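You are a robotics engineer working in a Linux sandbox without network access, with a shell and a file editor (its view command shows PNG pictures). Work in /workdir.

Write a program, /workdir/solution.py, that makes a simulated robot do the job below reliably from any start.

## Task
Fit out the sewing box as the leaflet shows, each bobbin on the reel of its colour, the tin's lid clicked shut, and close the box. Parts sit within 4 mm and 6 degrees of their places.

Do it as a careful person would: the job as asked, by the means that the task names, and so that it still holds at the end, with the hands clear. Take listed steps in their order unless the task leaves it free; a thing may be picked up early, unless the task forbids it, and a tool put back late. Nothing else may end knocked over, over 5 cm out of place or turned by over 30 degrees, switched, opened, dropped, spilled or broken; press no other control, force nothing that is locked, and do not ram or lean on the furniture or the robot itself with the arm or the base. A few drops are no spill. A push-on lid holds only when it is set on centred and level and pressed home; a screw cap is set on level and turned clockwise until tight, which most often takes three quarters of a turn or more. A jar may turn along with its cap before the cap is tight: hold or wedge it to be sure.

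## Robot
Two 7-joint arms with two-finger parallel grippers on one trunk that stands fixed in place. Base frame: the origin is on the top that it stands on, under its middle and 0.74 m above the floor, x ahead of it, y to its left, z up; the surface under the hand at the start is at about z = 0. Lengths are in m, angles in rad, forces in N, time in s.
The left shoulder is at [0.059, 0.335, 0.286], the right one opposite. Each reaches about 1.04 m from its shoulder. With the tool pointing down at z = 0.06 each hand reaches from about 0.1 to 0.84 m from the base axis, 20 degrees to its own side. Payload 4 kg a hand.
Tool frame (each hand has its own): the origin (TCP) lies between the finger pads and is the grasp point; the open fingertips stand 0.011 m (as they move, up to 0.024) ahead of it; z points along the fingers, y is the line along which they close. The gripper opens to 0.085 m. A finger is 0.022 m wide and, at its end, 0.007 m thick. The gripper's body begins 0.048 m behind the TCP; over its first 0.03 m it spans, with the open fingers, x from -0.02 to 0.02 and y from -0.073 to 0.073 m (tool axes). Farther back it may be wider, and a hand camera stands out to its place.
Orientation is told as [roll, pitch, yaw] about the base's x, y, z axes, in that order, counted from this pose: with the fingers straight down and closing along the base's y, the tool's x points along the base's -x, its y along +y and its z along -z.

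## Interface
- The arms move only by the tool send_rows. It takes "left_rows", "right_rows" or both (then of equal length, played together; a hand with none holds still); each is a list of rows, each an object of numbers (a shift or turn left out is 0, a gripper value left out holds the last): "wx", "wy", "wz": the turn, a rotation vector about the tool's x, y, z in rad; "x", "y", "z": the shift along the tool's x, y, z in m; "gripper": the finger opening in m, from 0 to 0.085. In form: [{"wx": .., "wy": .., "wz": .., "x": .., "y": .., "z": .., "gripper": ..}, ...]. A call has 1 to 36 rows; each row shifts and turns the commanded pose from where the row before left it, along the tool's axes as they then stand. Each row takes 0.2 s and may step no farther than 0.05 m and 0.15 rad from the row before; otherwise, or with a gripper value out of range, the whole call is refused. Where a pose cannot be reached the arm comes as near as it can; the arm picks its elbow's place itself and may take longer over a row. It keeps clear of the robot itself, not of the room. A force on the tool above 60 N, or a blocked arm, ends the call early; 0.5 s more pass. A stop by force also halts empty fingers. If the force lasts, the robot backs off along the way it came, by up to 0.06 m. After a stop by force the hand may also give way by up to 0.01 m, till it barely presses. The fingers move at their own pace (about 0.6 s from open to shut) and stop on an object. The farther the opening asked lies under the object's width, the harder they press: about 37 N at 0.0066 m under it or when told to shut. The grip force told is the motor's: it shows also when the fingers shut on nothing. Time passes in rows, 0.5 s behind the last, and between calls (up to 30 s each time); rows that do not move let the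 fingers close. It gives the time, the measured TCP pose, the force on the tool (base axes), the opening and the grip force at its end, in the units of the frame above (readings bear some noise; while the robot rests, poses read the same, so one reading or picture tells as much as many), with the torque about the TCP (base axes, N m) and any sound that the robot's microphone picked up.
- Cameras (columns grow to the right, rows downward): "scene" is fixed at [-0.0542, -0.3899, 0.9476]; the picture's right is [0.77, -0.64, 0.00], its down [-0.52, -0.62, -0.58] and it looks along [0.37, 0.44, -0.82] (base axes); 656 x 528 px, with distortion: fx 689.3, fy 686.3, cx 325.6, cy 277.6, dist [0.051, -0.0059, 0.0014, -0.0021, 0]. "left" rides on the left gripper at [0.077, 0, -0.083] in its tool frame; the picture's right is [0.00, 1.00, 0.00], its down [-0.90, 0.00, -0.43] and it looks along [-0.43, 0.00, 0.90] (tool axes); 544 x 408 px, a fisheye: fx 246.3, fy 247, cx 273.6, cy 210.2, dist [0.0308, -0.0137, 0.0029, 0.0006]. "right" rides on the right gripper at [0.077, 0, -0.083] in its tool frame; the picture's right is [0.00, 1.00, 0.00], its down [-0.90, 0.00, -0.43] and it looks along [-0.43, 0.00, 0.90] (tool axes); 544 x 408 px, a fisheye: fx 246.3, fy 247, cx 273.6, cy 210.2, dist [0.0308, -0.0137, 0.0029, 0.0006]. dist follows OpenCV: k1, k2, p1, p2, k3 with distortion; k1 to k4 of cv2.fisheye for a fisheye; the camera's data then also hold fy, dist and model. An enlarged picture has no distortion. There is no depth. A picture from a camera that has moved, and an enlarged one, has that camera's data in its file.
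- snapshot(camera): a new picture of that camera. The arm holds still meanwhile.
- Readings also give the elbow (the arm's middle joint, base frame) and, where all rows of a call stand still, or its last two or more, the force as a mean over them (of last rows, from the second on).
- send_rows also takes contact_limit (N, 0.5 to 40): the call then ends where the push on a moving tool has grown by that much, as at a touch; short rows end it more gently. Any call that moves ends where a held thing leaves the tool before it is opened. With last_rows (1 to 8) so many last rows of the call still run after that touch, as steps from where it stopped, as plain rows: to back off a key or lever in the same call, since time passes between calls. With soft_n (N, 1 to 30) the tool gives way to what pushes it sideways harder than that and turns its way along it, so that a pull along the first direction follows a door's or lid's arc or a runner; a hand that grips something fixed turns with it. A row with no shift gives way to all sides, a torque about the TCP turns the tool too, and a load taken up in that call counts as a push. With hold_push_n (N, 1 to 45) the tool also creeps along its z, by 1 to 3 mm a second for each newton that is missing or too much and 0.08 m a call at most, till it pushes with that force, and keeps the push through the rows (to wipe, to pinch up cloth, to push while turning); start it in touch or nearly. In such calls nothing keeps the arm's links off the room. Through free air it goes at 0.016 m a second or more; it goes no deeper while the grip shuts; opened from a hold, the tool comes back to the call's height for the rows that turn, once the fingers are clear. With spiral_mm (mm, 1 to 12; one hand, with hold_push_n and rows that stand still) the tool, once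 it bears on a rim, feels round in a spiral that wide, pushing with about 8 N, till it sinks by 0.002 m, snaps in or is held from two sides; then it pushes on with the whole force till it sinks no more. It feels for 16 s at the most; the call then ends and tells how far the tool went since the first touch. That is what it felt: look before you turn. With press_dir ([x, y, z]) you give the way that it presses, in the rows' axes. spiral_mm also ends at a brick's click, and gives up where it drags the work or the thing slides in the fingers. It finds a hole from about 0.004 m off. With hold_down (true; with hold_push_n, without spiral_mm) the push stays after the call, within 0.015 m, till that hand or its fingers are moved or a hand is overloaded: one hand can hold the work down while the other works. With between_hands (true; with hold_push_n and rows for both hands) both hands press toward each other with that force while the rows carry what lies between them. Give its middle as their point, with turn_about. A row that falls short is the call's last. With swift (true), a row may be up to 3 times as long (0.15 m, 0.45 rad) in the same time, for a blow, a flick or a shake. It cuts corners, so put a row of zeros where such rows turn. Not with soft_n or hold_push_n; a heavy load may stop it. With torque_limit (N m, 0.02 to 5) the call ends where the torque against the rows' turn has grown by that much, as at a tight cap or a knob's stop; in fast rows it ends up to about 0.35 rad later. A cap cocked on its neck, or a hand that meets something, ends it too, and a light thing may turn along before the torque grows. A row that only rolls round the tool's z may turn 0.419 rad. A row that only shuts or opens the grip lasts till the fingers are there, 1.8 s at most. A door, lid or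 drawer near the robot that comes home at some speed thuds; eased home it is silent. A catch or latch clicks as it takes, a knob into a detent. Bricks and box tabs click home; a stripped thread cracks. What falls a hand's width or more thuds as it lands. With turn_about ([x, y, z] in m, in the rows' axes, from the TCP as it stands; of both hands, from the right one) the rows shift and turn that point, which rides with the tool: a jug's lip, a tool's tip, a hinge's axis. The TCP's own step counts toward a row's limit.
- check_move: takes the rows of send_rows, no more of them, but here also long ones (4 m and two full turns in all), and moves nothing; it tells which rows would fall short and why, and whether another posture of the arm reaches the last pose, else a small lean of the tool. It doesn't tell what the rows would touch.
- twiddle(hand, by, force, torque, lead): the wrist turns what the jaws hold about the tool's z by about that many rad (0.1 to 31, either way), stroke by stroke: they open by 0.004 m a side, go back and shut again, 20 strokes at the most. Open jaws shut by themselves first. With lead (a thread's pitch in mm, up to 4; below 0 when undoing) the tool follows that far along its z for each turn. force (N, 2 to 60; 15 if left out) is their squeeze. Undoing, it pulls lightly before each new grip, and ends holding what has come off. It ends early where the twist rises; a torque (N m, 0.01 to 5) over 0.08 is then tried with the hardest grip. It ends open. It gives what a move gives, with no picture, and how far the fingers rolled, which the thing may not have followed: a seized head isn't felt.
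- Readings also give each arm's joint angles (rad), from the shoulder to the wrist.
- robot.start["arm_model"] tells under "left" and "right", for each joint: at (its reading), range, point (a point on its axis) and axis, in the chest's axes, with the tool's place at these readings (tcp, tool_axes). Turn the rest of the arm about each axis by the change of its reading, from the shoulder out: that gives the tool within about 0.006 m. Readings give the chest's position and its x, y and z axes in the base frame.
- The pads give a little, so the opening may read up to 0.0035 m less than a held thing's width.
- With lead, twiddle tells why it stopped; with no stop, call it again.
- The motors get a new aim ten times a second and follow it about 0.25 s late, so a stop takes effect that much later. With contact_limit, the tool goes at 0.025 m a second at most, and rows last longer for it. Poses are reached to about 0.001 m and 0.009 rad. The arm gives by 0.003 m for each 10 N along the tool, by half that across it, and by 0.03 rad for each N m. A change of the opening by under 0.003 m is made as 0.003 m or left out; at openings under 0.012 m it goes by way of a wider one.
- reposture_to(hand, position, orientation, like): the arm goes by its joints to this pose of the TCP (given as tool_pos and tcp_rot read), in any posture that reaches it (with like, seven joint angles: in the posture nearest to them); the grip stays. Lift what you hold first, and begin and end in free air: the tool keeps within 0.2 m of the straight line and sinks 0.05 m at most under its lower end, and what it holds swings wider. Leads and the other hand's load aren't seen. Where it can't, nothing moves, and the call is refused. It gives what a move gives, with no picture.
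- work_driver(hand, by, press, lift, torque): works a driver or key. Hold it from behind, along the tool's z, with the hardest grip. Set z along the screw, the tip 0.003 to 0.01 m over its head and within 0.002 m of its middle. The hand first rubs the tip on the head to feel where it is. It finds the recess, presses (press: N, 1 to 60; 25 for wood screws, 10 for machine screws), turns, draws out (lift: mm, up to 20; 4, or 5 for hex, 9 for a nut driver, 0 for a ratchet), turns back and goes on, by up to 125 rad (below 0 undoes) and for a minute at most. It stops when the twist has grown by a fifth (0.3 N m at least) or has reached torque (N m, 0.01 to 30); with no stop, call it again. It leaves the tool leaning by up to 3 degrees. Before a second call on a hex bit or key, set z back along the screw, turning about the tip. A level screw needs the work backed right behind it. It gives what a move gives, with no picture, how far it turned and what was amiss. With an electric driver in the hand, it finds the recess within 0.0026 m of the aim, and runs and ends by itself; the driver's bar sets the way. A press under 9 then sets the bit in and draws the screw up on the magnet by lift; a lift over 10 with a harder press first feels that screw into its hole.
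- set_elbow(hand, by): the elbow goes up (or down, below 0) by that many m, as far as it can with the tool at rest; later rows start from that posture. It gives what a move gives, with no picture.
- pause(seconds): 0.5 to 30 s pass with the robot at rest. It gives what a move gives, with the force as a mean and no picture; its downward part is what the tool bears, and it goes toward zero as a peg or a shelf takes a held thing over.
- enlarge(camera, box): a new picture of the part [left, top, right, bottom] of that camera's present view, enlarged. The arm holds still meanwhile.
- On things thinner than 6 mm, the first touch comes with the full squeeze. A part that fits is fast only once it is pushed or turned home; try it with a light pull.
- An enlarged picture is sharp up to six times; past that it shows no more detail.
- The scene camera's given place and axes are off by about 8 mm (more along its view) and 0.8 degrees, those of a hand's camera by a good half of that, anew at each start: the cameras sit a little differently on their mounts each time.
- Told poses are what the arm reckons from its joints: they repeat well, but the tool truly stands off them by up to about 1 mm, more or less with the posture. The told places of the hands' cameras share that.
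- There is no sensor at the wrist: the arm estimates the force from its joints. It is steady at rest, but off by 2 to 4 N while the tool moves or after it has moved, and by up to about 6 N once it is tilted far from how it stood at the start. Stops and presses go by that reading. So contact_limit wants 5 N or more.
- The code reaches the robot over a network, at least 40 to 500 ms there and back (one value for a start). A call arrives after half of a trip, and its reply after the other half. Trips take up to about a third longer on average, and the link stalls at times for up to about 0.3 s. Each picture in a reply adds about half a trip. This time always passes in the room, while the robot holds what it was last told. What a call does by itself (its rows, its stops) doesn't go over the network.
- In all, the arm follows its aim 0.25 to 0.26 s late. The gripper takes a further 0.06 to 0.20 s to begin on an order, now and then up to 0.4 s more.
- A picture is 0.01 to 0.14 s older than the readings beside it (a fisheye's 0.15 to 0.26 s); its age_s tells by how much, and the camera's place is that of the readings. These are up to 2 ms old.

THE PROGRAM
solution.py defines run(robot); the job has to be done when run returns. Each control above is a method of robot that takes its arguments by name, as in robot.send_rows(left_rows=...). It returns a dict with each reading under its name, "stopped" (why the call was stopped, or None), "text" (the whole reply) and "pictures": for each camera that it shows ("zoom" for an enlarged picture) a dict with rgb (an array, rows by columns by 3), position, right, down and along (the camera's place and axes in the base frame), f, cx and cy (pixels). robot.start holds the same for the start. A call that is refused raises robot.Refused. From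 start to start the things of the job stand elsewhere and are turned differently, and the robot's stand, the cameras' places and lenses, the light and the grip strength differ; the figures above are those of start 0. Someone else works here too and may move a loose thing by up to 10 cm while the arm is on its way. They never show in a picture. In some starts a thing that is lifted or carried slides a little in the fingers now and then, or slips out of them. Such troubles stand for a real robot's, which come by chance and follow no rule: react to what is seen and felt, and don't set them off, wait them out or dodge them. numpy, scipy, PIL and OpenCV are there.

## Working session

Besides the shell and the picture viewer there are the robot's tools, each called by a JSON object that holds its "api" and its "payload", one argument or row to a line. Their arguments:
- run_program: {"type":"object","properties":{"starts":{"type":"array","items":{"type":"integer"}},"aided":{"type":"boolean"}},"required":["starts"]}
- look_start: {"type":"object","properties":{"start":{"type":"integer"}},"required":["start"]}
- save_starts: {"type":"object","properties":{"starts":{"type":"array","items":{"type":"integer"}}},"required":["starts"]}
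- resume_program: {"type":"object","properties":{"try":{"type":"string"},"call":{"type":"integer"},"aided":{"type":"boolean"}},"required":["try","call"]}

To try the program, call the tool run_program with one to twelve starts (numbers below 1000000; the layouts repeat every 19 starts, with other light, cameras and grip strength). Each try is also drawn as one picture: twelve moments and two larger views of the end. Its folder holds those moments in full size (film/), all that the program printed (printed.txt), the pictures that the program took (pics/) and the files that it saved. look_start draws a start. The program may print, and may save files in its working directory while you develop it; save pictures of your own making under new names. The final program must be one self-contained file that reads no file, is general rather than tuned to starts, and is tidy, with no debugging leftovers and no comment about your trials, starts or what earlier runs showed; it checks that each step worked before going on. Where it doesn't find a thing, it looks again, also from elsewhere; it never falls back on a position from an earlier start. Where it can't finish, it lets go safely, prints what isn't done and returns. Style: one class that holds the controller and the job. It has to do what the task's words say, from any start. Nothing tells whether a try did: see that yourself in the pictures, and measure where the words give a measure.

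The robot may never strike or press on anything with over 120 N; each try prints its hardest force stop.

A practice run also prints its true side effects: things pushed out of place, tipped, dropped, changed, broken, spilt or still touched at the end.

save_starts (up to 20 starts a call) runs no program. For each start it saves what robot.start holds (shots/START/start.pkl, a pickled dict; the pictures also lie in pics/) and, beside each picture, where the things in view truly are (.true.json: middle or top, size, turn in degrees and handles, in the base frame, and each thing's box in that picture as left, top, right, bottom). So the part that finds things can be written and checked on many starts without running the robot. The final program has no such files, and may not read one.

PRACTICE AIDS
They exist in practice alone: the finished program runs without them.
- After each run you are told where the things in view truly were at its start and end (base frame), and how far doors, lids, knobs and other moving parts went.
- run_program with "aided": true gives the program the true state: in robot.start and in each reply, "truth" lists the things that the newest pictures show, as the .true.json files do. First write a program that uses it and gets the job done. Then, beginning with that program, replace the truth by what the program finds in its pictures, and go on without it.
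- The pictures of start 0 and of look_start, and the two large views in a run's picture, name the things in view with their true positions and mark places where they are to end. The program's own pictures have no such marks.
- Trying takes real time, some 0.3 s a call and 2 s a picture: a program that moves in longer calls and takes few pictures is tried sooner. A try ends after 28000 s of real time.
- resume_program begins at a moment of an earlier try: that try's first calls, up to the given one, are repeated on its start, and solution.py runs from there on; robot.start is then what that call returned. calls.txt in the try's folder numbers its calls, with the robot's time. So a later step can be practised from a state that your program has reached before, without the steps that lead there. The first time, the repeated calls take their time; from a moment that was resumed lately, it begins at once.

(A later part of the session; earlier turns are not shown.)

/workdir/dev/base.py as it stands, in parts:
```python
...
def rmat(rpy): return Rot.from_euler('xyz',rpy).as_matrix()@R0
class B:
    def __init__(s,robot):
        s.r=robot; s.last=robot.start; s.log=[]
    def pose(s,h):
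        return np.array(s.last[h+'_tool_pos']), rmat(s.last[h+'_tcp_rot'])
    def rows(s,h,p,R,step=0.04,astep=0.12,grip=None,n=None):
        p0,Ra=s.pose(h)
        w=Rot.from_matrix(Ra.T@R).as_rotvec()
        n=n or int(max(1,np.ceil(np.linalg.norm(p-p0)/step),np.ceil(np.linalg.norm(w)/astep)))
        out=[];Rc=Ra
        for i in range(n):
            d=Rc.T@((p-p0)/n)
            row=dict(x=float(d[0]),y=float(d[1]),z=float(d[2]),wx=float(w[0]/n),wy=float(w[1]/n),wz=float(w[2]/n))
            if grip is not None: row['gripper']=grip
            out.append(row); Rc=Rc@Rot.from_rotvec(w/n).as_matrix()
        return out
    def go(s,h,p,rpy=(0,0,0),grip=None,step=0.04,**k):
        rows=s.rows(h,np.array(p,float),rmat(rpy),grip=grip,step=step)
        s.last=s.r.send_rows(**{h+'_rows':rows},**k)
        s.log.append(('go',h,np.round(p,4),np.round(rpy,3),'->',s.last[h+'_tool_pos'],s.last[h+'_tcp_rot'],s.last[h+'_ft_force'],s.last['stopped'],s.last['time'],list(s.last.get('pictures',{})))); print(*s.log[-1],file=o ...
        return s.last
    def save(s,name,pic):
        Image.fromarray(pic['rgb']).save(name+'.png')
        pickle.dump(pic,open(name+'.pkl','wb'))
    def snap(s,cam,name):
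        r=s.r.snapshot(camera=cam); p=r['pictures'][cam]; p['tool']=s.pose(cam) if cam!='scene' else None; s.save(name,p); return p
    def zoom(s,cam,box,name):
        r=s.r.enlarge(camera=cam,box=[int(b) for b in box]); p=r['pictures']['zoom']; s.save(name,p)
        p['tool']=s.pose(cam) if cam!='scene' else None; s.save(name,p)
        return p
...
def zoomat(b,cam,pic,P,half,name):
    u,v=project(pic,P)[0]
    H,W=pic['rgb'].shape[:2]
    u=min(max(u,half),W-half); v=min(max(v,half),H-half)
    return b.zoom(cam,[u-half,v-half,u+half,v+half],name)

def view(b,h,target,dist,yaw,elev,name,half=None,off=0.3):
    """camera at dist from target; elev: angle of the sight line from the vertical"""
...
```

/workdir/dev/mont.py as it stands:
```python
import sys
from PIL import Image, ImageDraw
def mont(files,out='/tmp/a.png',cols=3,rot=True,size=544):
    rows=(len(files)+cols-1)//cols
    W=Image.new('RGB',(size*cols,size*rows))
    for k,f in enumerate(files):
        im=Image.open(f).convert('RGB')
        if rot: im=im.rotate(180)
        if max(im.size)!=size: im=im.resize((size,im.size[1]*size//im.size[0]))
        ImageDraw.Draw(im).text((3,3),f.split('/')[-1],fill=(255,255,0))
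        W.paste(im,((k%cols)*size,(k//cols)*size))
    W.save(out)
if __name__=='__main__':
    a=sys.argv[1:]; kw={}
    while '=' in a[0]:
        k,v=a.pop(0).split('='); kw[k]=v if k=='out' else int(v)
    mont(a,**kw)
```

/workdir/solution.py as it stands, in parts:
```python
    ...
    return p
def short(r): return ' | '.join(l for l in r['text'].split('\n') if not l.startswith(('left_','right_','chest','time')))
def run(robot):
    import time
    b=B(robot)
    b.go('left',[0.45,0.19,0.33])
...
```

```bash
cd /workdir
python3 - <<'EOF'
s=open('/workdir/dev/base.py').read()
s=s.replace("        p0,Ra=s.pose(h)\n","        p0,Ra=s.cmd.get(h) or s.pose(h)\n").replace("s.log=[]","s.log=[]; s.cmd={}")
s=s.replace("        s.last=s.r.send_rows(**{h+'_rows':rows},**k)\n","        s.last=s.r.send_rows(**{h+'_rows':rows+[{'x':0.0}]},**k)\n        bad=s.last['stopped'] or 'out of reach' in s.last['text']\n        s.cmd[h]=None if bad else (np.array(p,float),rmat(rpy))\n        if bad: print(short(s.last),file=open('log.txt','a'))\n")
s+='''
def short(r): return ' | '.join(l for l in r['text'].split('\\n') if not l.startswith(('left_','right_','chest','time')))
'''
open('/workdir/dev/base.py','w').write(s)
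EOF
cat dev/base.py > solution.py; cat >> solution.py <<'EOF'
def run(robot):
    b=B(robot)
    b.go('left',[0.45,0.19,0.33])
    b.go('right',[0.40,-0.25,0.33])
    b.go('left',[0.35,0.55,0.35],(0,0,0.6))
    C=[0.285,0.185,0.02]
    def multi(h,p,pts,name,half=45):
        for i,P in enumerate(pts): zoomat(b,h,p,P,half,f'{name}_{i}')
    corners=[(0.2,0.06,0.02),(0.37,0.06,0.02),(0.2,0.31,0.02),(0.37,0.31,0.02),(0.23,0.185,0.02)]
    p=view(b,'right',C,0.3,0,0.0,'A0',120,off=0.2); multi('right',p,corners,'A0')
    p=view(b,'right',C,0.27,0,0.8,'A1',110); multi('right',p,[corners[0],corners[4],(0.3,0.06,0.02)],'A1')
    p=view(b,'right',C,0.27,-1.0,0.0,'A2',130,off=0.2)
    p=view(b,'right',C,0.3,-1.57,0.5,'A3',120); multi('right',p,[(0.3,0.06,0.02),corners[4]],'A3')
    p=view(b,'right',C,0.27,-2.4,0.0,'A4',130,off=0.2)
    p=view(b,'right',C,0.28,-3.14,0.45,'A5',120); multi('right',p,[corners[4],corners[1]],'A5')
    p=view(b,'right',C,0.28,-4.0,0.3,'A6',130)
    p=view(b,'right',C,0.28,-4.71,0.7,'A7',120); multi('right',p,[(0.3,0.31,0.02),corners[4],corners[0],corners[1]],'A7')
    # small things
    b.go('right',[0.3,-0.05,0.25],(0,0,-3.6))
    p=view(b,'right',[0.15,-0.02,0.0],0.3,-3.14,0.5,'B0',130); multi('right',p,[(0.185,-0.04,0.01),(0.229,0.01,0.006),(0.245,-0.145,0.02)],'B0')
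    p=view(b,'right',[0.185,-0.04,0.01],0.2,-3.14,0.95,'B1',45,off=0.0); multi('right',p,[(0.229,0.01,0.006)],'B1')
    b.go('right',[0.35,-0.05,0.25],(0,0,-2.0))
    p=view(b,'right',[0.357,-0.113,0.03],0.25,-1.57,0.7,'B2',100);multi('right',p,[(0.43,-0.2,0.02),(0.357,-0.113,0.04),(0.433,-0.042,0.02)],'B2')
    p=view(b,'right',[0.357,-0.113,0.03],0.28,-0.3,0.0,'B3',100,off=0.2);multi('right',p,[(0.43,-0.2,0.02),(0.433,-0.042,0.02),(0.56,-0.1,0.01)],'B3')
    p=view(b,'right',[0.56,-0.12,0.01],0.2,0,0.9,'B4',70,off=0.1);multi('right',p,[(0.56,-0.07,0.01),(0.57,-0.18,0.03)],'B4')
    p=view(b,'right',[0.56,-0.12,0.01],0.22,-0.3,0.1,'B5',70,off=0.2);multi('right',p,[(0.56,-0.07,0.01),(0.57,-0.18,0.03)],'B5')
    b.go('right',[0.40,-0.15,0.35])
    b.go('right',[0.30,-0.55,0.38],(0,0,-0.6))
    b.snap('right','R0')
    # left
    b.go('left',[0.40,0.2,0.3],(0,0,0.3))
    p=view(b,'left',C,0.3,0.3,0.0,'C0',120,off=0.2)
    p=view(b,'left',C,0.3,1.57,0.4,'C1',120)
    p=view(b,'left',C,0.3,3.0,0.3,'C2',120)
    p=view(b,'left',C,0.3,4.2,0.0,'C3',120,off=0.2)
    b.go('left',[0.42,0.3,0.3],(0,0,2.6))
    p=view(b,'left',[0.45,0.488,0.02],0.25,1.57,0.8,'D0',60); multi('left',p,[(0.434,0.356,0.018)],'D0')
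    p=view(b,'left',[0.45,0.488,0.02],0.25,0.8,0.0,'D1',110,off=0.2); multi('left',p,[(0.434,0.356,0.018),(0.45,0.488,0.02)],'D1')
    p=view(b,'left',[0.45,0.488,0.02],0.25,0.3,0.55,'D2',110); multi('left',p,[(0.434,0.356,0.018),(0.45,0.46,0.02)],'D2')
    b.go('left',[0.42,0.5,0.33],(0,0,1.5))
    p=view(b,'left',[0.2,0.52,0.05],0.33,2.5,0.1,'E0',130,off=0.2); multi('left',p,[(0.2,0.52,0.08)],'E0',60)
    p=view(b,'left',[0.2,0.52,0.05],0.33,3.3,0.8,'E1',110); multi('left',p,[(0.2,0.52,0.08)],'E1',60)
    p=view(b,'left',[0.2,0.52,0.05],0.33,2.3,0.8,'E2',110); multi('left',p,[(0.2,0.52,0.08)],'E2',60)
    b.go('left',[0.40,0.3,0.3],(0,0,1.5))
    b.go('left',[0.40,0.3,0.3],(0,0,0.3))
    for g in (0.085,0.05,0.026,0.005):
        b.go('left',[0.40,0.3,0.3],(0,0,0.3),grip=g); robot.pause(seconds=1.0); b.snap('left',f'G{g}'); b.zoom('left',[170,200,380,400],f'G{g}z')
        b.snap('scene','s0')
    b.snap('scene','s0')
EOF
```

```text
(no output)
```

{"api": "run_program", "payload": {
  "starts": [0]
}}

```text
start 0: the program ran to its end; ended at 158 s after 144 calls; force stops 0; side effects: none; picture: runs/006_start0/film.png
truly, at the start (base frame, m): sewing box middle [0.285, 0.185, 0.018], turned -90.0 degrees; long divider middle [0.484, 0.49, 0.026], turned -87.0 degrees; short divider middle [0.45, 0.488, 0.026], turned -87.0 degrees; short divider middle [0.416, 0.486, 0.026], turned -87.0 degrees; peg rail middle [0.357, -0.113, 0.034], turned -92.0 degrees; cotton reel middle [0.433, -0.042, 0.022], turned 144.0 degrees; full bobbin middle [0.287, -0.342, 0.006], turned -38.0 degrees; cotton reel middle [0.424, 0.159, 0.022], turned -18.0 degrees; full bobbin middle [0.13, -0.125, 0.006], turned -11.0 degrees; cotton reel middle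 [0.245, -0.145, 0.022], turned -136.0 degrees; full bobbin middle [0.229, 0.01, 0.006], turned 89.0 degrees; cotton reel middle [0.109, 0.167, 0.022], turned -173.0 degrees; full bobbin middle [0.455, -0.102, 0.006], turned 33.0 degrees; cotton reel middle [0.43, 0.108, 0.022], turned 127.0 degrees; full bobbin middle [0.28, 0.351, 0.006], turned -77.0 degrees; felt pincushion middle [0.434, 0.356, 0.018], turned -89.0 degrees
truly, at the end (base frame, m): sewing box middle [0.285, 0.185, 0.018], turned -90.0 degrees; long divider middle [0.484, 0.49, 0.026], turned -87.0 degrees; short divider middle [0.45, 0.488, 0.026], turned -87.0 degrees; short divider middle [0.416, 0.486, 0.026], turned -87.0 degrees; peg rail middle [0.357, -0.113, 0.034], turned -92.0 degrees; cotton reel middle [0.433, -0.042, 0.022], turned 144.0 degrees; full bobbin middle [0.287, -0.342, 0.006], turned -38.0 degrees; cotton reel middle [0.424, 0.159, 0.022], turned -18.0 degrees; full bobbin middle [0.13, -0.125, 0.006], turned -11.0 degrees; cotton reel middle [0.245, -0.145, 0.022], turned -136.0 degrees; full bobbin middle [0.229, 0.01, 0.006], turned 89.0 degrees; cotton reel middle [0.109, 0.167, 0.022], turned -173.0 degrees; full bobbin middle [0.455, -0.102, 0.006], turned 33.0 degrees; cotton reel middle [0.43, 0.108, 0.022], turned 127.0 degrees; full bobbin middle [0.28, 0.351, 0.006], turned -77.0 degrees; felt pincushion middle [0.434, 0.356, 0.018], turned -89.0 degrees
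```

```bash
cd /workdir; cut -c1-200 runs/006_start0/log.txt | sed 's/None.*//' 
```

```text
go left [0.45 0.19 0.33] [0 0 0] -> [0.4498, 0.1903, 0.3303] [0.0, -0.002, 0.0] [1.9, -0.3, 2.0] 
go right [ 0.4  -0.25  0.33] [0 0 0] -> [0.4, -0.2495, 0.3301] [0.0, -0.002, 0.002] [1.9, 1.0, -1.6] 
go left [0.35 0.55 0.35] [0.  0.  0.6] -> [0.3499, 0.5497, 0.3499] [-0.002, 0.0, 0.599] [1.8, -0.8, -0.3] 
go right [0.3397 0.185  0.2209] [0.    0.244 0.   ] -> [0.3395, 0.1847, 0.2216] [0.002, 0.243, 0.004] [1.4, 0.6, 0.0] 
go right [0.203  0.185  0.1893] [ 0.    -0.656  0.   ] -> [0.2025, 0.1844, 0.1896] [-0.004, -0.654, -0.003] [-0.2, 2.5, -0.5] 
go right [0.3145 0.139  0.1909] [ 0.     0.244 -1.   ] -> [0.3145, 0.1387, 0.1913] [0.002, 0.246, -0.997] [0.3, -0.1, -0.2] 
right hand out of reach, approached as far as the arm can: row 7 (row 7: joint 6 at its end (1 is at the shoulder); short by 0.006 m and 0.052 rad) | right joints allow a turn about the tool's z of: [
go right [0.285  0.2277 0.2323] [ 0.    -0.356 -1.57 ] -> [0.2864, 0.2221, 0.2306] [-0.009, -0.321, -1.538] [1.4, -0.4, -1.1] 
go right [0.2447 0.1481 0.1909] [ 0.     0.244 -2.4  ] -> [0.2451, 0.1482, 0.191] [-0.004, 0.243, -2.4] [1.7, -0.1, 0.4] 
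go right [0.3084 0.185  0.2162] [ 0.    -0.306 -3.14 ] -> [0.3086, 0.1844, 0.2159] [0.005, -0.309, -3.142] [2.4, 0.4, 0.4] 
go right [0.2809 0.1897 0.2175] [ 0.    -0.156 -4.   ] -> [0.2813, 0.189, 0.2175] [0.003, -0.157, 2.283] [0.3, -1.1, 0.1] 
go right [0.2852 0.1138 0.2043] [ 0.    -0.556 -4.71 ] -> [0.2859, 0.1132, 0.2046] [0.005, -0.555, 1.573] [0.4, 1.8, 2.1] 
go right [ 0.3  -0.05  0.25] [ 0.   0.  -3.6] -> [0.3, -0.0499, 0.2502] [0.0, -0.002, 2.681] [1.5, 0.8, -0.3] 
go right [ 0.1927 -0.0199  0.2123] [ 0.    -0.356 -3.14 ] -> [0.1929, -0.0207, 0.2127] [0.0, -0.356, -3.14] [2.8, 0.1, -0.7] 
go right [ 0.2401 -0.0399  0.0911] [ 0.    -0.506 -3.14 ] -> [0.2409, -0.0406, 0.0911] [0.007, -0.506, -3.138] [2.3, 1.1, -1.5] 
go right [ 0.35 -0.05  0.25] [ 0.  0. -2.] -> [0.3505, -0.0497, 0.2509] [0.002, -0.003, -1.997] [1.1, 1.0, -0.3] 
go right [ 0.357  -0.0612  0.1914] [ 0.    -0.556 -1.57 ] -> [0.3565, -0.061, 0.1917] [-0.004, -0.562, -1.566] [0.4, -0.2, -2.6] 
go right [ 0.4092 -0.1292  0.2109] [ 0.     0.244 -0.3  ] -> [0.41, -0.1294, 0.2113] [-0.004, 0.248, -0.302] [-0.4, -0.3, 1.1] 
go right [ 0.5125 -0.12    0.1045] [ 0.    -0.556  0.   ] -> [0.5128, -0.1201, 0.1045] [0.002, -0.555, 0.002] [-1.0, 1.4, 1.2] 
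go right [ 0.6004 -0.1325  0.1357] [ 0.     0.144 -0.3  ] -> [0.6004, -0.1319, 0.1355] [0.002, 0.145, -0.298] [2.4, 0.6, 0.3] 
go right [ 0.4  -0.15  0.35] [0 0 0] -> [0.4003, -0.1496, 0.3505] [-0.001, 0.004, 0.002] [0.7, 0.0, -0.6] 
go right [ 0.3  -0.55  0.38] [ 0.   0.  -0.6] -> [0.3007, -0.5501, 0.3804] [-0.002, 0.002, -0.597] [1.5, 2.0, -0.6] 
go left [0.4 0.2 0.3] [0.  0.  0.3] -> [0.3996, 0.1996, 0.2993] [0.002, 0.0, 0.305] [2.6, -0.5, 2.1] 
go left [0.3372 0.2012 0.2209] [0.    0.244 0.3  ] -> [0.3365, 0.2011, 0.2206] [0.003, 0.246, 0.305] [3.0, -2.0, 0.2] 
go left [0.285  0.1637 0.2355] [ 0.    -0.256  1.57 ] -> [0.2852, 0.1632, 0.2352] [0.003, -0.257, 1.569] [2.9, 0.5, 0.1] 
go left [0.2847 0.185  0.2366] [ 0.    -0.156  3.   ] -> [0.2846, 0.184, 0.2359] [-0.004, -0.157, 3.002] [2.1, -1.6, 0.0] 
go left [0.2582 0.1374 0.2209] [0.    0.244 4.2  ] -> [0.2583, 0.1362, 0.2204] [-0.003, 0.244, -2.084] [-1.0, 0.4, 0.0] 
go left [0.42 0.3  0.3 ] [0.  0.  2.6] -> [0.4201, 0.2996, 0.2996] [0.004, 0.0, 2.602] [-0.5, -1.1, 0.7] 
go left [0.4499 0.4203 0.1754] [ 0.    -0.656  1.57 ] -> [0.4499, 0.4204, 0.1752] [0.002, -0.662, 1.573] [-0.5, 0.2, 0.7] 
go left [0.4881 0.5272 0.1709] [0.    0.244 0.8  ] -> [0.4873, 0.5268, 0.1707] [0.002, 0.246, 0.801] [1.1, -0.5, -0.9] 
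go left [0.4241 0.48   0.1873] [ 0.    -0.406  0.3  ] -> [0.4236, 0.4793, 0.1876] [0.002, -0.41, 0.305] [-1.2, 0.7, -1.2] 
go left [0.42 0.5  0.33] [0.  0.  1.5] -> [0.4197, 0.499, 0.3313] [0.005, -0.003, 1.503] [1.8, -1.6, -0.4] 
go left [0.1749 0.5388 0.2852] [0.    0.144 2.5  ] -> [0.1744, 0.5366, 0.286] [-0.004, 0.144, 2.501] [1.5, -1.4, -0.4] 
go left [0.3235 0.5397 0.2611] [ 0.    -0.656  3.3  ] -> [0.3234, 0.5383, 0.2616] [-0.002, -0.66, -2.979] [0.3, -1.5, -0.3] 
go left [0.2833 0.4267 0.2611] [ 0.    -0.656  2.3  ] -> [0.2836, 0.4259, 0.2612] [-0.003, -0.658, 2.302] [0.7, -1.4, 1.3] 
go left [0.4 0.3 0.3] [0.  0.  1.5] -> [0.4003, 0.2993, 0.3003] [-0.002, -0.005, 1.503] [1.0, 0.3, 1.6] 
go left [0.4 0.3 0.3] [0.  0.  0.3] -> [0.4002, 0.2992, 0.2999] [0.002, 0.0, 0.304] [0.4, 0.3, -0.2] 
go left [0.4 0.3 0.3] [0.  0.  0.3] -> [0.4002, 0.2992, 0.2999] [0.003, 0.0, 0.306] [0.4, 0.4, -0.2] 
go left [0.4 0.3 0.3] [0.  0.  0.3] -> [0.4002, 0.2992, 0.2999] [0.003, 0.0, 0.306] [0.4, 0.4, -0.2] 
go left [0.4 0.3 0.3] [0.  0.  0.3] -> [0.4002, 0.2992, 0.2998] [0.001, 0.0, 0.306] [0.4, 0.4, -0.2] 
go left [0.4 0.3 0.3] [0.  0.  0.3] -> [0.4002, 0.2992, 0.2998] [0.003, 0.0, 0.306] [0.4, 0.4, -0.3] 
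```

```bash
cd /workdir/runs/006_start0; python3 ../../dev/mont.py cols=5 size=380 B0.png B0z.png B1z.png B1_0.png B2_0.png B4_0.png B4_1.png B5_0.png B5_1.png D0z.png D0_0.png D2_1.png E0z.png E1z.png E2_0.png G0.085.png G0.026.png G0.026z.png G0.005z.png R0.png
```

```text
(no output)
```

View /tmp/a.png

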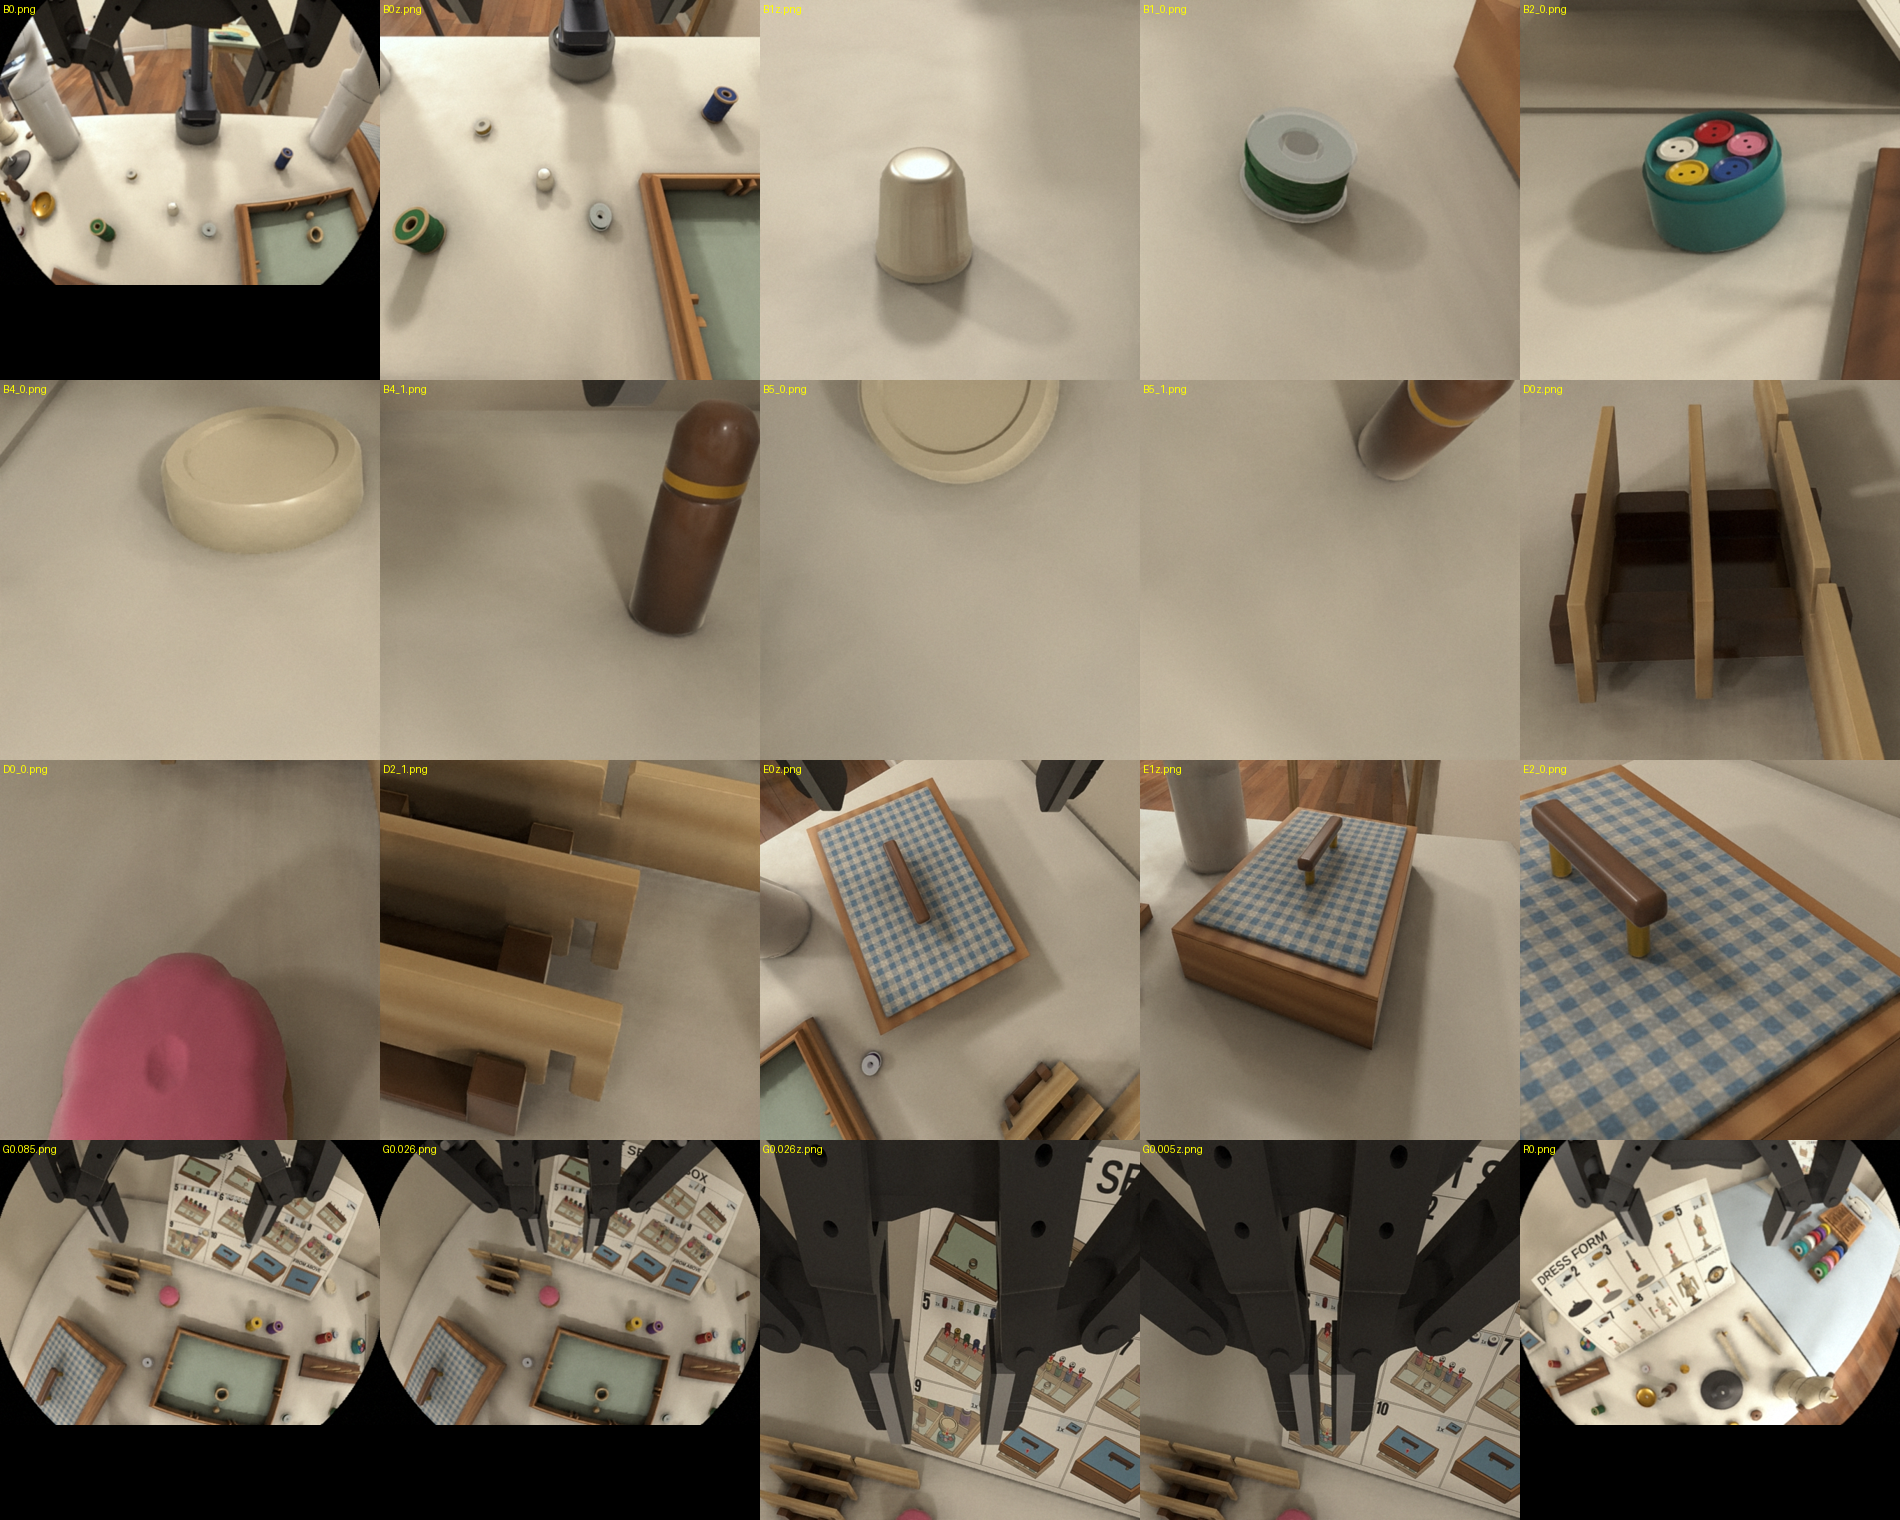

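```bash
cd /workdir; cat > dev/meas.py <<'EOF'
"""dev-only measuring: free-dimension edge fits over saved pictures"""
import numpy as np, cv2, pickle, os
from types import SimpleNamespace as NS
from scipy.spatial.transform import Rotation as Rot
from scipy import ndimage
def frame(p,R=np.eye(3)):
    T=np.eye(4);T[:3,:3]=R;T[:3,3]=p;return T
def small(v): return frame(v[:3],Rot.from_rotvec(v[3:]).as_matrix())
def flat(x,y,yaw,z=0): return frame([x,y,z],Rot.from_euler('z',yaw).as_matrix())
def ap(T,P): return P@T[:3,:3].T+T[:3,3]
inv=np.linalg.inv
def load(path,hand):
    p=pickle.load(open(path+'.pkl','rb'))
    R=np.stack([p['right'],p['down'],p['along']],1); u,_,vt=np.linalg.svd(R)
    return NS(name=os.path.basename(path),hand=hand,rgb=p['rgb'],img=cv2.GaussianBlur(p['rgb'].astype(np.float32)/255,(0,0),0.8),told=frame(p['position'],u@vt),f=p['f'],fy=p.get('fy',p['f']),cx=p['cx'],cy=p['cy'],dist=p.get('dist'),tool=p.get('tool'))
def proj(v,P):
    x,y,z=P[...,0],P[...,1],P[...,2]
    if v.dist is None: s=1/np.maximum(z,1e-4)
    else:
        r=np.hypot(x,y)+1e-12;t=np.arctan2(r,z);k=v.dist;s=t*(1+k[0]*t**2+k[1]*t**4+k[2]*t**6+k[3]*t**8)/r
    return np.stack([v.f*x*s+v.cx,v.fy*y*s+v.cy],-1)
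def ray(v,uv,fix=np.eye(4)):
    d=np.array([(uv[0]-v.cx)/v.f,(uv[1]-v.cy)/v.fy,1]);T=v.told@fix
    return T[:3,3],T[:3,:3]@d/np.linalg.norm(d)
def peaks(v,uv,n,W):
    s=np.arange(-W-2,W+2.01,0.5)
    m=(uv[:,None]+n[:,None]*s[None,:,None]).astype(np.float32)
    t=np.stack([-n[:,1],n[:,0]],1)[:,None].astype(np.float32)
    I=sum(cv2.remap(v.img,m+k*t,None,cv2.INTER_CUBIC,borderMode=cv2.BORDER_REPLICATE) for k in (-2,0,2))/3
    d=np.gradient(I,0.5,axis=1); c=ndimage.gaussian_filter1d(I,8,axis=1)+0.03
    L=np.linalg.norm(c,axis=2); sh=(d*c).sum(2)/L
    g=np.sqrt(sh**2+9*np.maximum((d*d).sum(2)-sh**2,0))/L
    a,b,c=g[:,:-2],g[:,1:-1],g[:,2:]
    pk=(b>a)&(b>=c); off=s[1:-1]+0.5*np.where(pk,0.5*(a-c)/np.minimum(a-2*b+c,-1e-9),0)
    return off,np.where(pk,b*b/(b*b+0.02**2),0)
def align(views,model,x,sig,reach=(6,3,2),verbose=False):
    """model(x,v)->P,T (camera frame),mask"""
    x=np.array(x,float);x0=x.copy();sig=np.array(sig,float)
    for W in reach:
        Js,offs,ws,ids=[],[],[],[]
        for iv,v in enumerate(views):
            P,T,m=model(x,v);uv=proj(v,P);t=proj(v,P+1e-4*T)-uv;ln=np.linalg.norm(t,axis=1);n=np.stack([t[:,1],-t[:,0]],1)/(ln[:,None]+1e-12)
            H,Wd=v.img.shape[:2];m=m&(P[:,2]>0.02)&(uv[:,0]>4)&(uv[:,0]<Wd-5)&(uv[:,1]>4)&(uv[:,1]<H-5)
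            if m.sum()==0: continue
            J=np.zeros((m.sum(),len(x)))
            for i in range(len(x)):
                y=x.copy();y[i]+=sig[i]*1e-3
                J[:,i]=((proj(v,model(y,v)[0][m])-uv[m])*n[m]).sum(1)*1e3
            o,w=peaks(v,uv[m],n[m],W);Js.append(J);offs.append(o);ws.append(w);ids+= [iv]*m.sum()
        J,o,w=map(np.concatenate,(Js,offs,ws));d=np.zeros(len(x));ids=np.array(ids)
        for s in np.geomspace(W*0.7,0.8,12):
            r=o-(J@d)[:,None];k=w*np.exp(-r*r/(2*s*s));den=k.sum(1)+0.1;wt=k.sum(1)/den;tg=(k*o).sum(1)/(k.sum(1)+1e-12)
            A=J.T@(J*wt[:,None])+np.eye(len(x));d=np.linalg.solve(A,J.T@(wt*tg)-(x-x0)/sig)
        x=x+d*sig
    if verbose: print(' '.join(f'{views[i].name}:{wt[ids==i].mean():.2f}/{np.sqrt(np.average((tg-J@d)[ids==i]**2,weights=wt[ids==i]+1e-9)):.2f}' for i in np.unique(ids)))
    return x,np.sqrt(np.diag(inv(A)))*sig
def draw(v,P,m,scale=1):
    im=cv2.resize(v.rgb,None,fx=scale,fy=scale,interpolation=cv2.INTER_CUBIC)
    for u in (proj(v,P[m&(P[:,2]>0.02)])+0.5)*scale-0.5:
        if abs(u).max()<5000: cv2.circle(im,(int(u[0]*16),int(u[1]*16)),10,(0,255,255),-1,cv2.LINE_AA,4)
    return im
def sheet(ims,cols=3,out='/tmp/a.png',rot=True):
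    h=max(i.shape[0] for i in ims);w=max(i.shape[1] for i in ims);S=np.zeros((h*((len(ims)+cols-1)//cols),w*cols,3),np.uint8)
    for k,i in enumerate(ims): S[k//cols*h:k//cols*h+i.shape[0],k%cols*w:k%cols*w+i.shape[1]]=i[::-1,::-1] if rot else i
    cv2.imwrite(out,S[...,::-1])
def seg(a,b,n):
    a,b=np.array(a,float),np.array(b,float);t=(np.arange(n)+0.5)/n
    return a+t[:,None]*(b-a),np.tile((b-a)/np.linalg.norm(b-a),(n,1))
def rect(hx,hy,z,n=40,cx=0,cy=0):
    c=[(cx-hx,cy-hy,z),(cx+hx,cy-hy,z),(cx+hx,cy+hy,z),(cx-hx,cy+hy,z)]
    return cat([seg(c[i],c[(i+1)%4],n) for i in range(4)])
def ring(cx,cy,r,z,n=40):
    a=np.arange(n)*2*np.pi/n
    return np.stack([cx+r*np.cos(a),cy+r*np.sin(a),z+0*a],1),np.stack([-np.sin(a),np.cos(a),0*a],1)
def cat(L): return np.concatenate([l[0] for l in L]),np.concatenate([l[1] for l in L])
def visible(P,eye,inside,far=0.08):
    d=eye-P;d/=np.linalg.norm(d,axis=1)[:,None]
    return ~inside(P[:,None]+d[:,None]*np.linspace(0.0008,far,100)[None,:,None]).any(1)
EOF
cat > dev/m1.py <<'EOF'
from meas import *
D='../runs/006_start0/'
V=[load(D+n,'right') for n in 'A0z A1z A2z A3z A4z A5z A6z A7z'.split()]+[load(D+n,'left') for n in 'C0z C1z C2z C3z'.split()]
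sheet([v.rgb for v in V],4,rot=False)
EOF
cd dev; python3 m1.py
```

```text
(no output)
```

View /tmp/a.png

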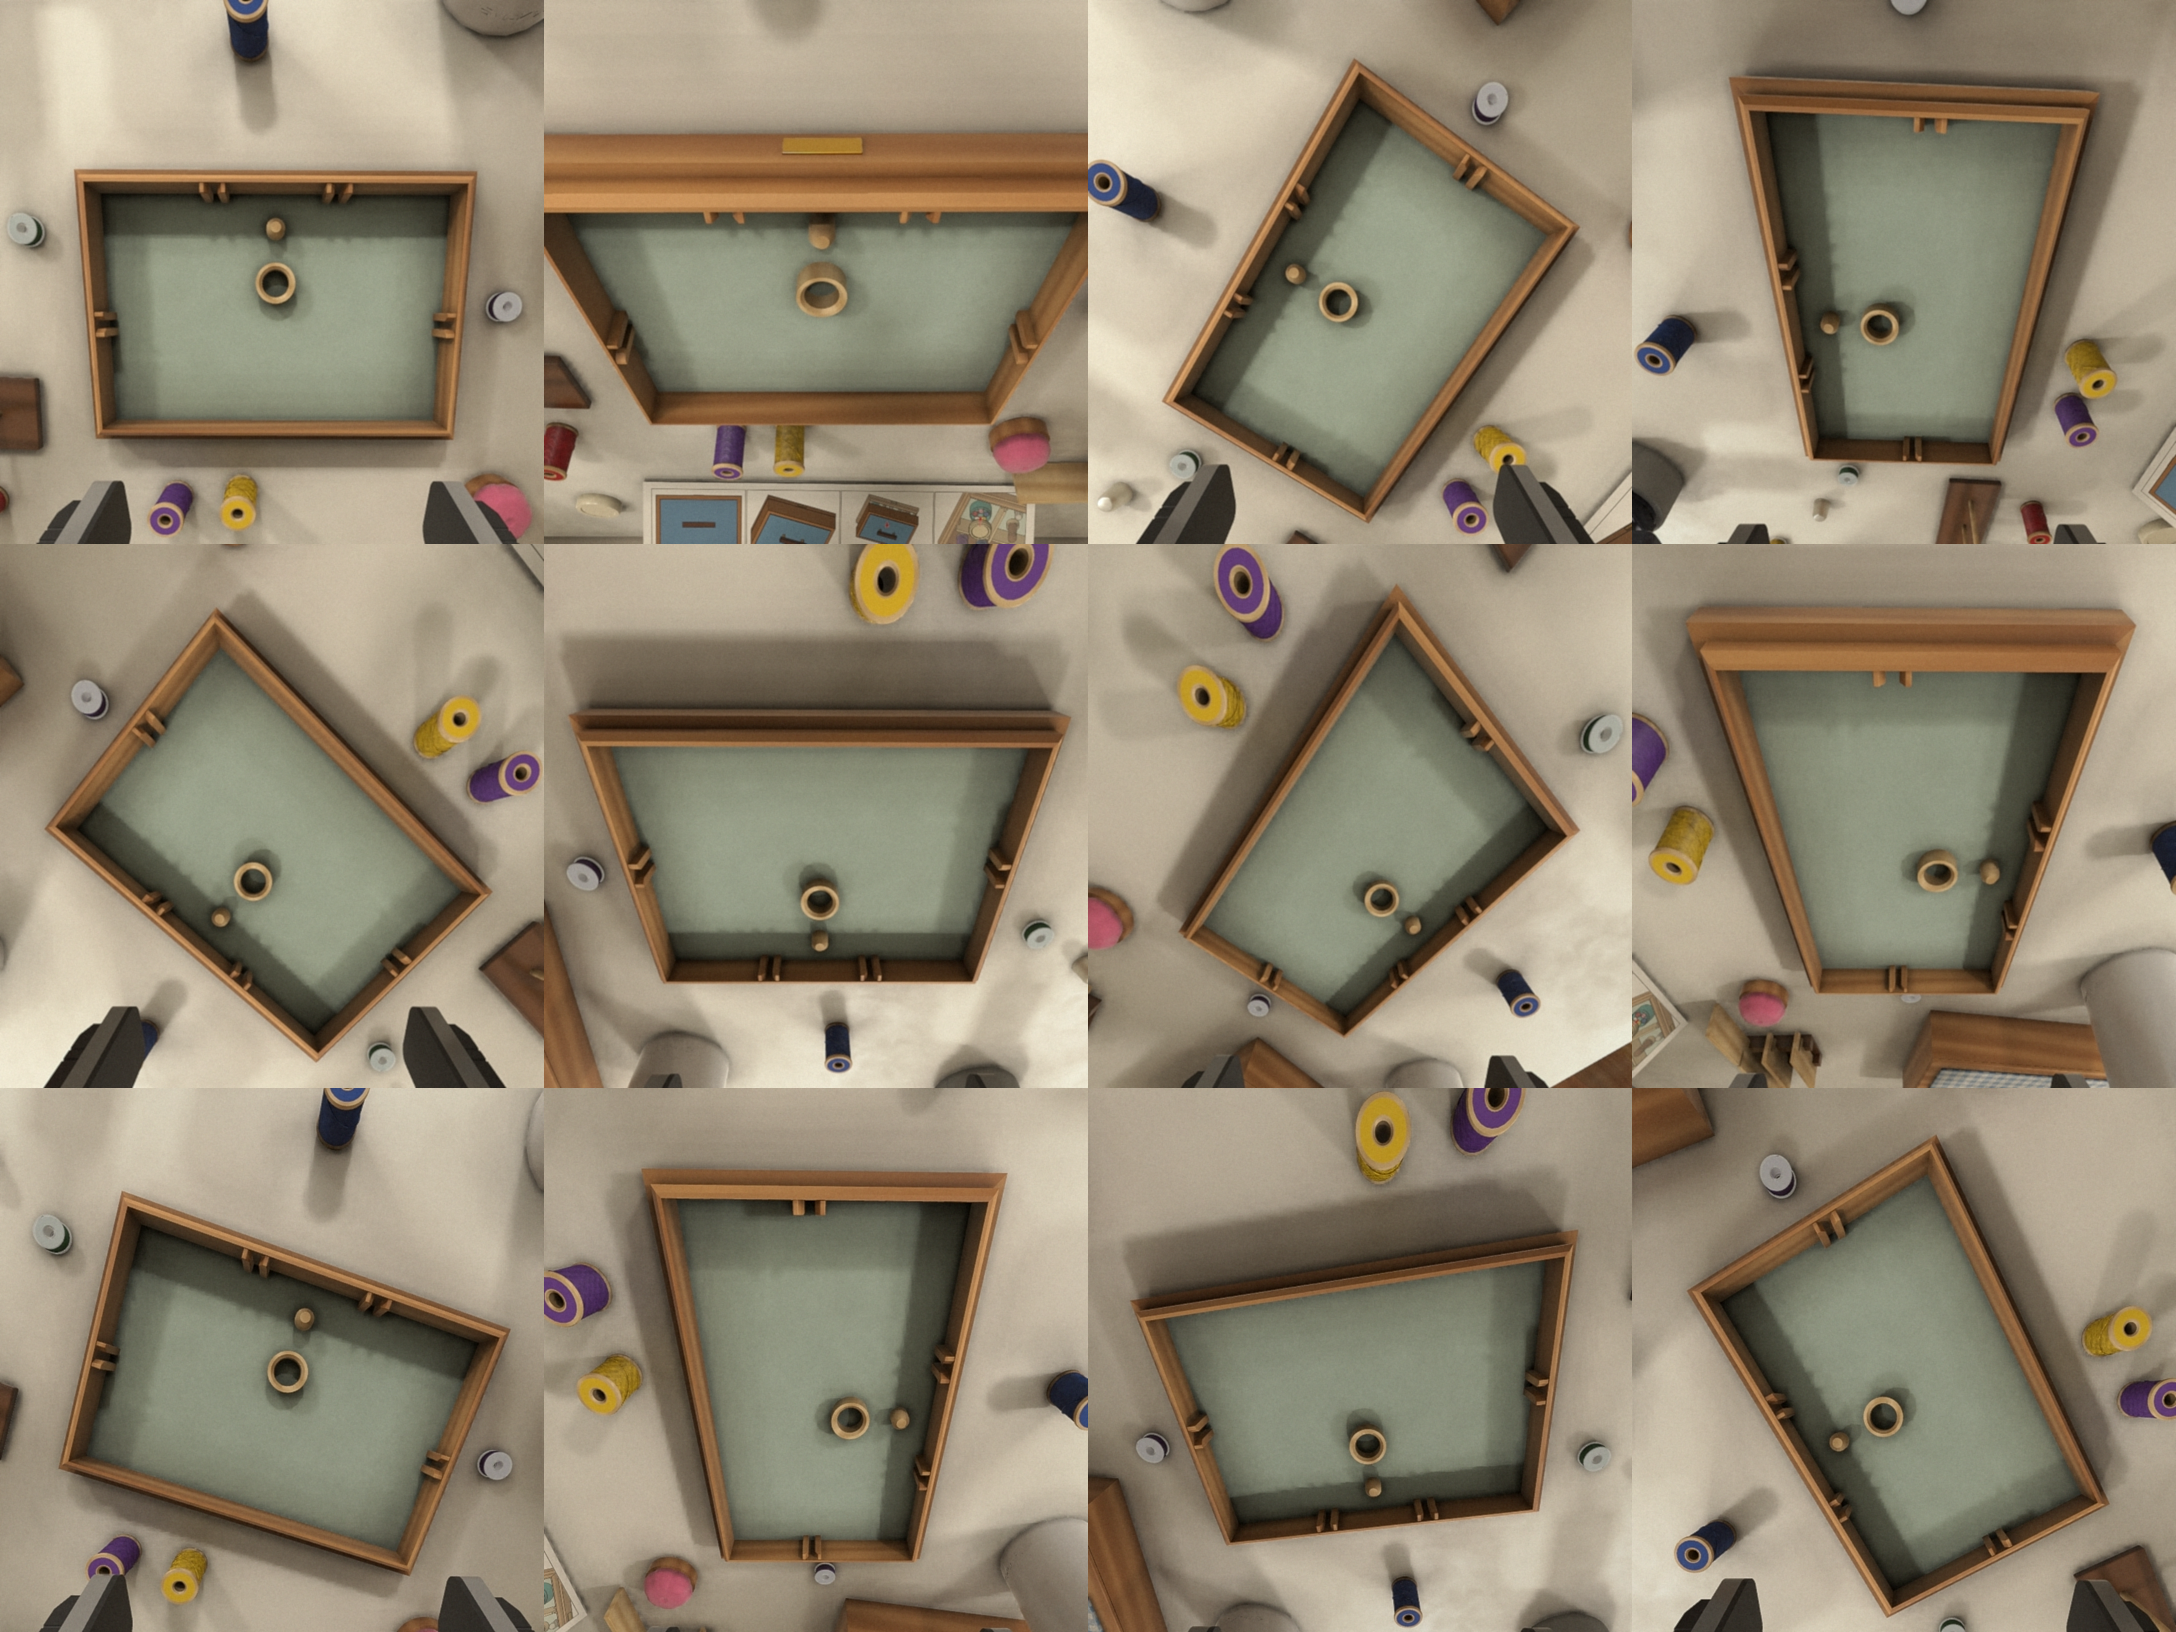

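```bash
cd /workdir/dev; cat > m1.py <<'EOF'
from meas import *
from scipy.optimize import least_squares
D='../runs/006_start0/'
V=[load(D+n,'right') for n in 'A0z A1z A2z A3z A4z A5z A6z A7z'.split()]+[load(D+n,'left') for n in 'C0z C1z C2z C3z'.split()]
N={v.name:v for v in V}
obs=dict(A0z=[(76,170,-1,-1),(477,172,-1,1),(453,440,1,1),(96,438,1,-1)],A2z=[(268,59,-1,1),(491,228,1,1),(279,523,1,-1),(75,401,-1,-1)],A4z=[(216,64,1,1),(492,348,1,-1),(317,517,-1,-1),(45,284,-1,1)],A7z=[(55,80,1,-1),(504,81,-1,-1)],
C0z=[(123,103,-1,-1),(510,243,-1,1),(410,488,1,1),(59,379,1,-1)],C1z=[(98,82,1,-1),(463,87,-1,-1)],C2z=[(42,214,1,1),(491,144,1,-1)],C3z=[(304,47,1,1),(477,415,1,-1),(256,529,-1,-1),(56,204,-1,1)])
def cam(x,v): return inv(v.told@small(x[:6] if v.hand=='right' else x[6:12]))
def res(x):
    r=[]
    for n,L in obs.items():
        for u,w,a,b in L: r+=list(proj(N[n],ap(cam(x,N[n]),np.array([0.285+a*.091,0.185+b*.131,x[12]])))-(u,w))
    return np.r_[r,x[:12]/0.005*0.5]
s=least_squares(res,np.r_[np.zeros(12),0.02],x_scale=0.001);print(np.round(s.x*1000,2),np.abs(s.fun).max())
def boxmodel(d):
    h,ix,iy,fz,top,w,ch,rx,rr,rz,px,pr,pz=d
    def inside(P):
        ax,ay,z=abs(P[...,0]),abs(P[...,1]),P[...,2];e=np.maximum(ax-ix,ay-iy)
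        return (e>3e-4)&(((ax<.0907)&(ay<.1307)&(z<h-3e-4))|((e<w-3e-4)&(z<top-3e-4)&(z+e<top+w-ch-3e-4)))
    return cat([rect(.091,.131,h),rect(ix,iy,fz),rect(ix,iy,top),rect(ix+w-ch,iy+w-ch,top),rect(ix+w,iy+w,top-ch),rect(.091,.131,0),ring(rx,0,rr,rz),ring(px,0,pr,pz,20)]),inside
def model(x,v):
    (P,T),ins=boxmodel(x[16:]);M=cam(x,v)@flat(*x[12:16])
    return ap(M,P),T@M[:3,:3].T,visible(P,inv(M)[:3,3],ins)
x=np.r_[s.x[:12],0.285,0.185,0,0,s.x[12],0.081,0.121,0.006,0.036,0.005,0.004,-0.022,0.0135,0.018,-0.057,0.0035,0.022]
sig=np.r_[[.001]*3,[.003]*3,[.001]*3,[.003]*3,.001,.001,.003,1e-5,[.001]*13]
x,e=align(V,model,x,sig,(6,4,3,2),True);print(np.round(x*1000,2));print(np.round(e*1000,2))
np.save('x1.npy',x)
W=[load(D+n,'right') for n in 'A0_0 A0_4 A1_0 A1_1 A7_0 A7_1 A7_2 A7_3 A5_0'.split()]
sheet([draw(v,*model(x,v)[::2]) for v in W])
EOF
python3 m1.py
```

```text
[-2.06 -0.74 -7.06  3.59  2.23 -0.35 -4.28 -5.54 -0.73 -7.15  7.3  -5.63
 20.97] 2.9661567926023054
A0z:0.88/0.41 A1z:0.86/0.39 A2z:0.86/0.45 A3z:0.89/0.34 A4z:0.87/0.44 A5z:0.85/0.54 A6z:0.87/0.50 A7z:0.79/0.70 C0z:0.89/0.34 C1z:0.84/0.70 C2z:0.84/0.54 C3z:0.77/0.73
[ -1.68  -1.02  -5.1    5.03   4.03  -4.    -3.18  -3.36   1.98   0.58
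   7.41 -11.17 284.43 185.59   5.8   -0.    20.03  79.77 119.89   6.45
  34.22   5.9    5.92 -19.95  13.57  17.95 -56.08   3.45  21.4 ]
[0.11 0.09 0.04 0.29 0.38 0.39 0.18 0.17 0.06 0.53 0.54 0.48 0.01 0.01
 0.43 0.01 0.06 0.02 0.02 0.07 0.04 0.02 0.03 0.05 0.03 0.11 0.07 0.05
 0.14]
```

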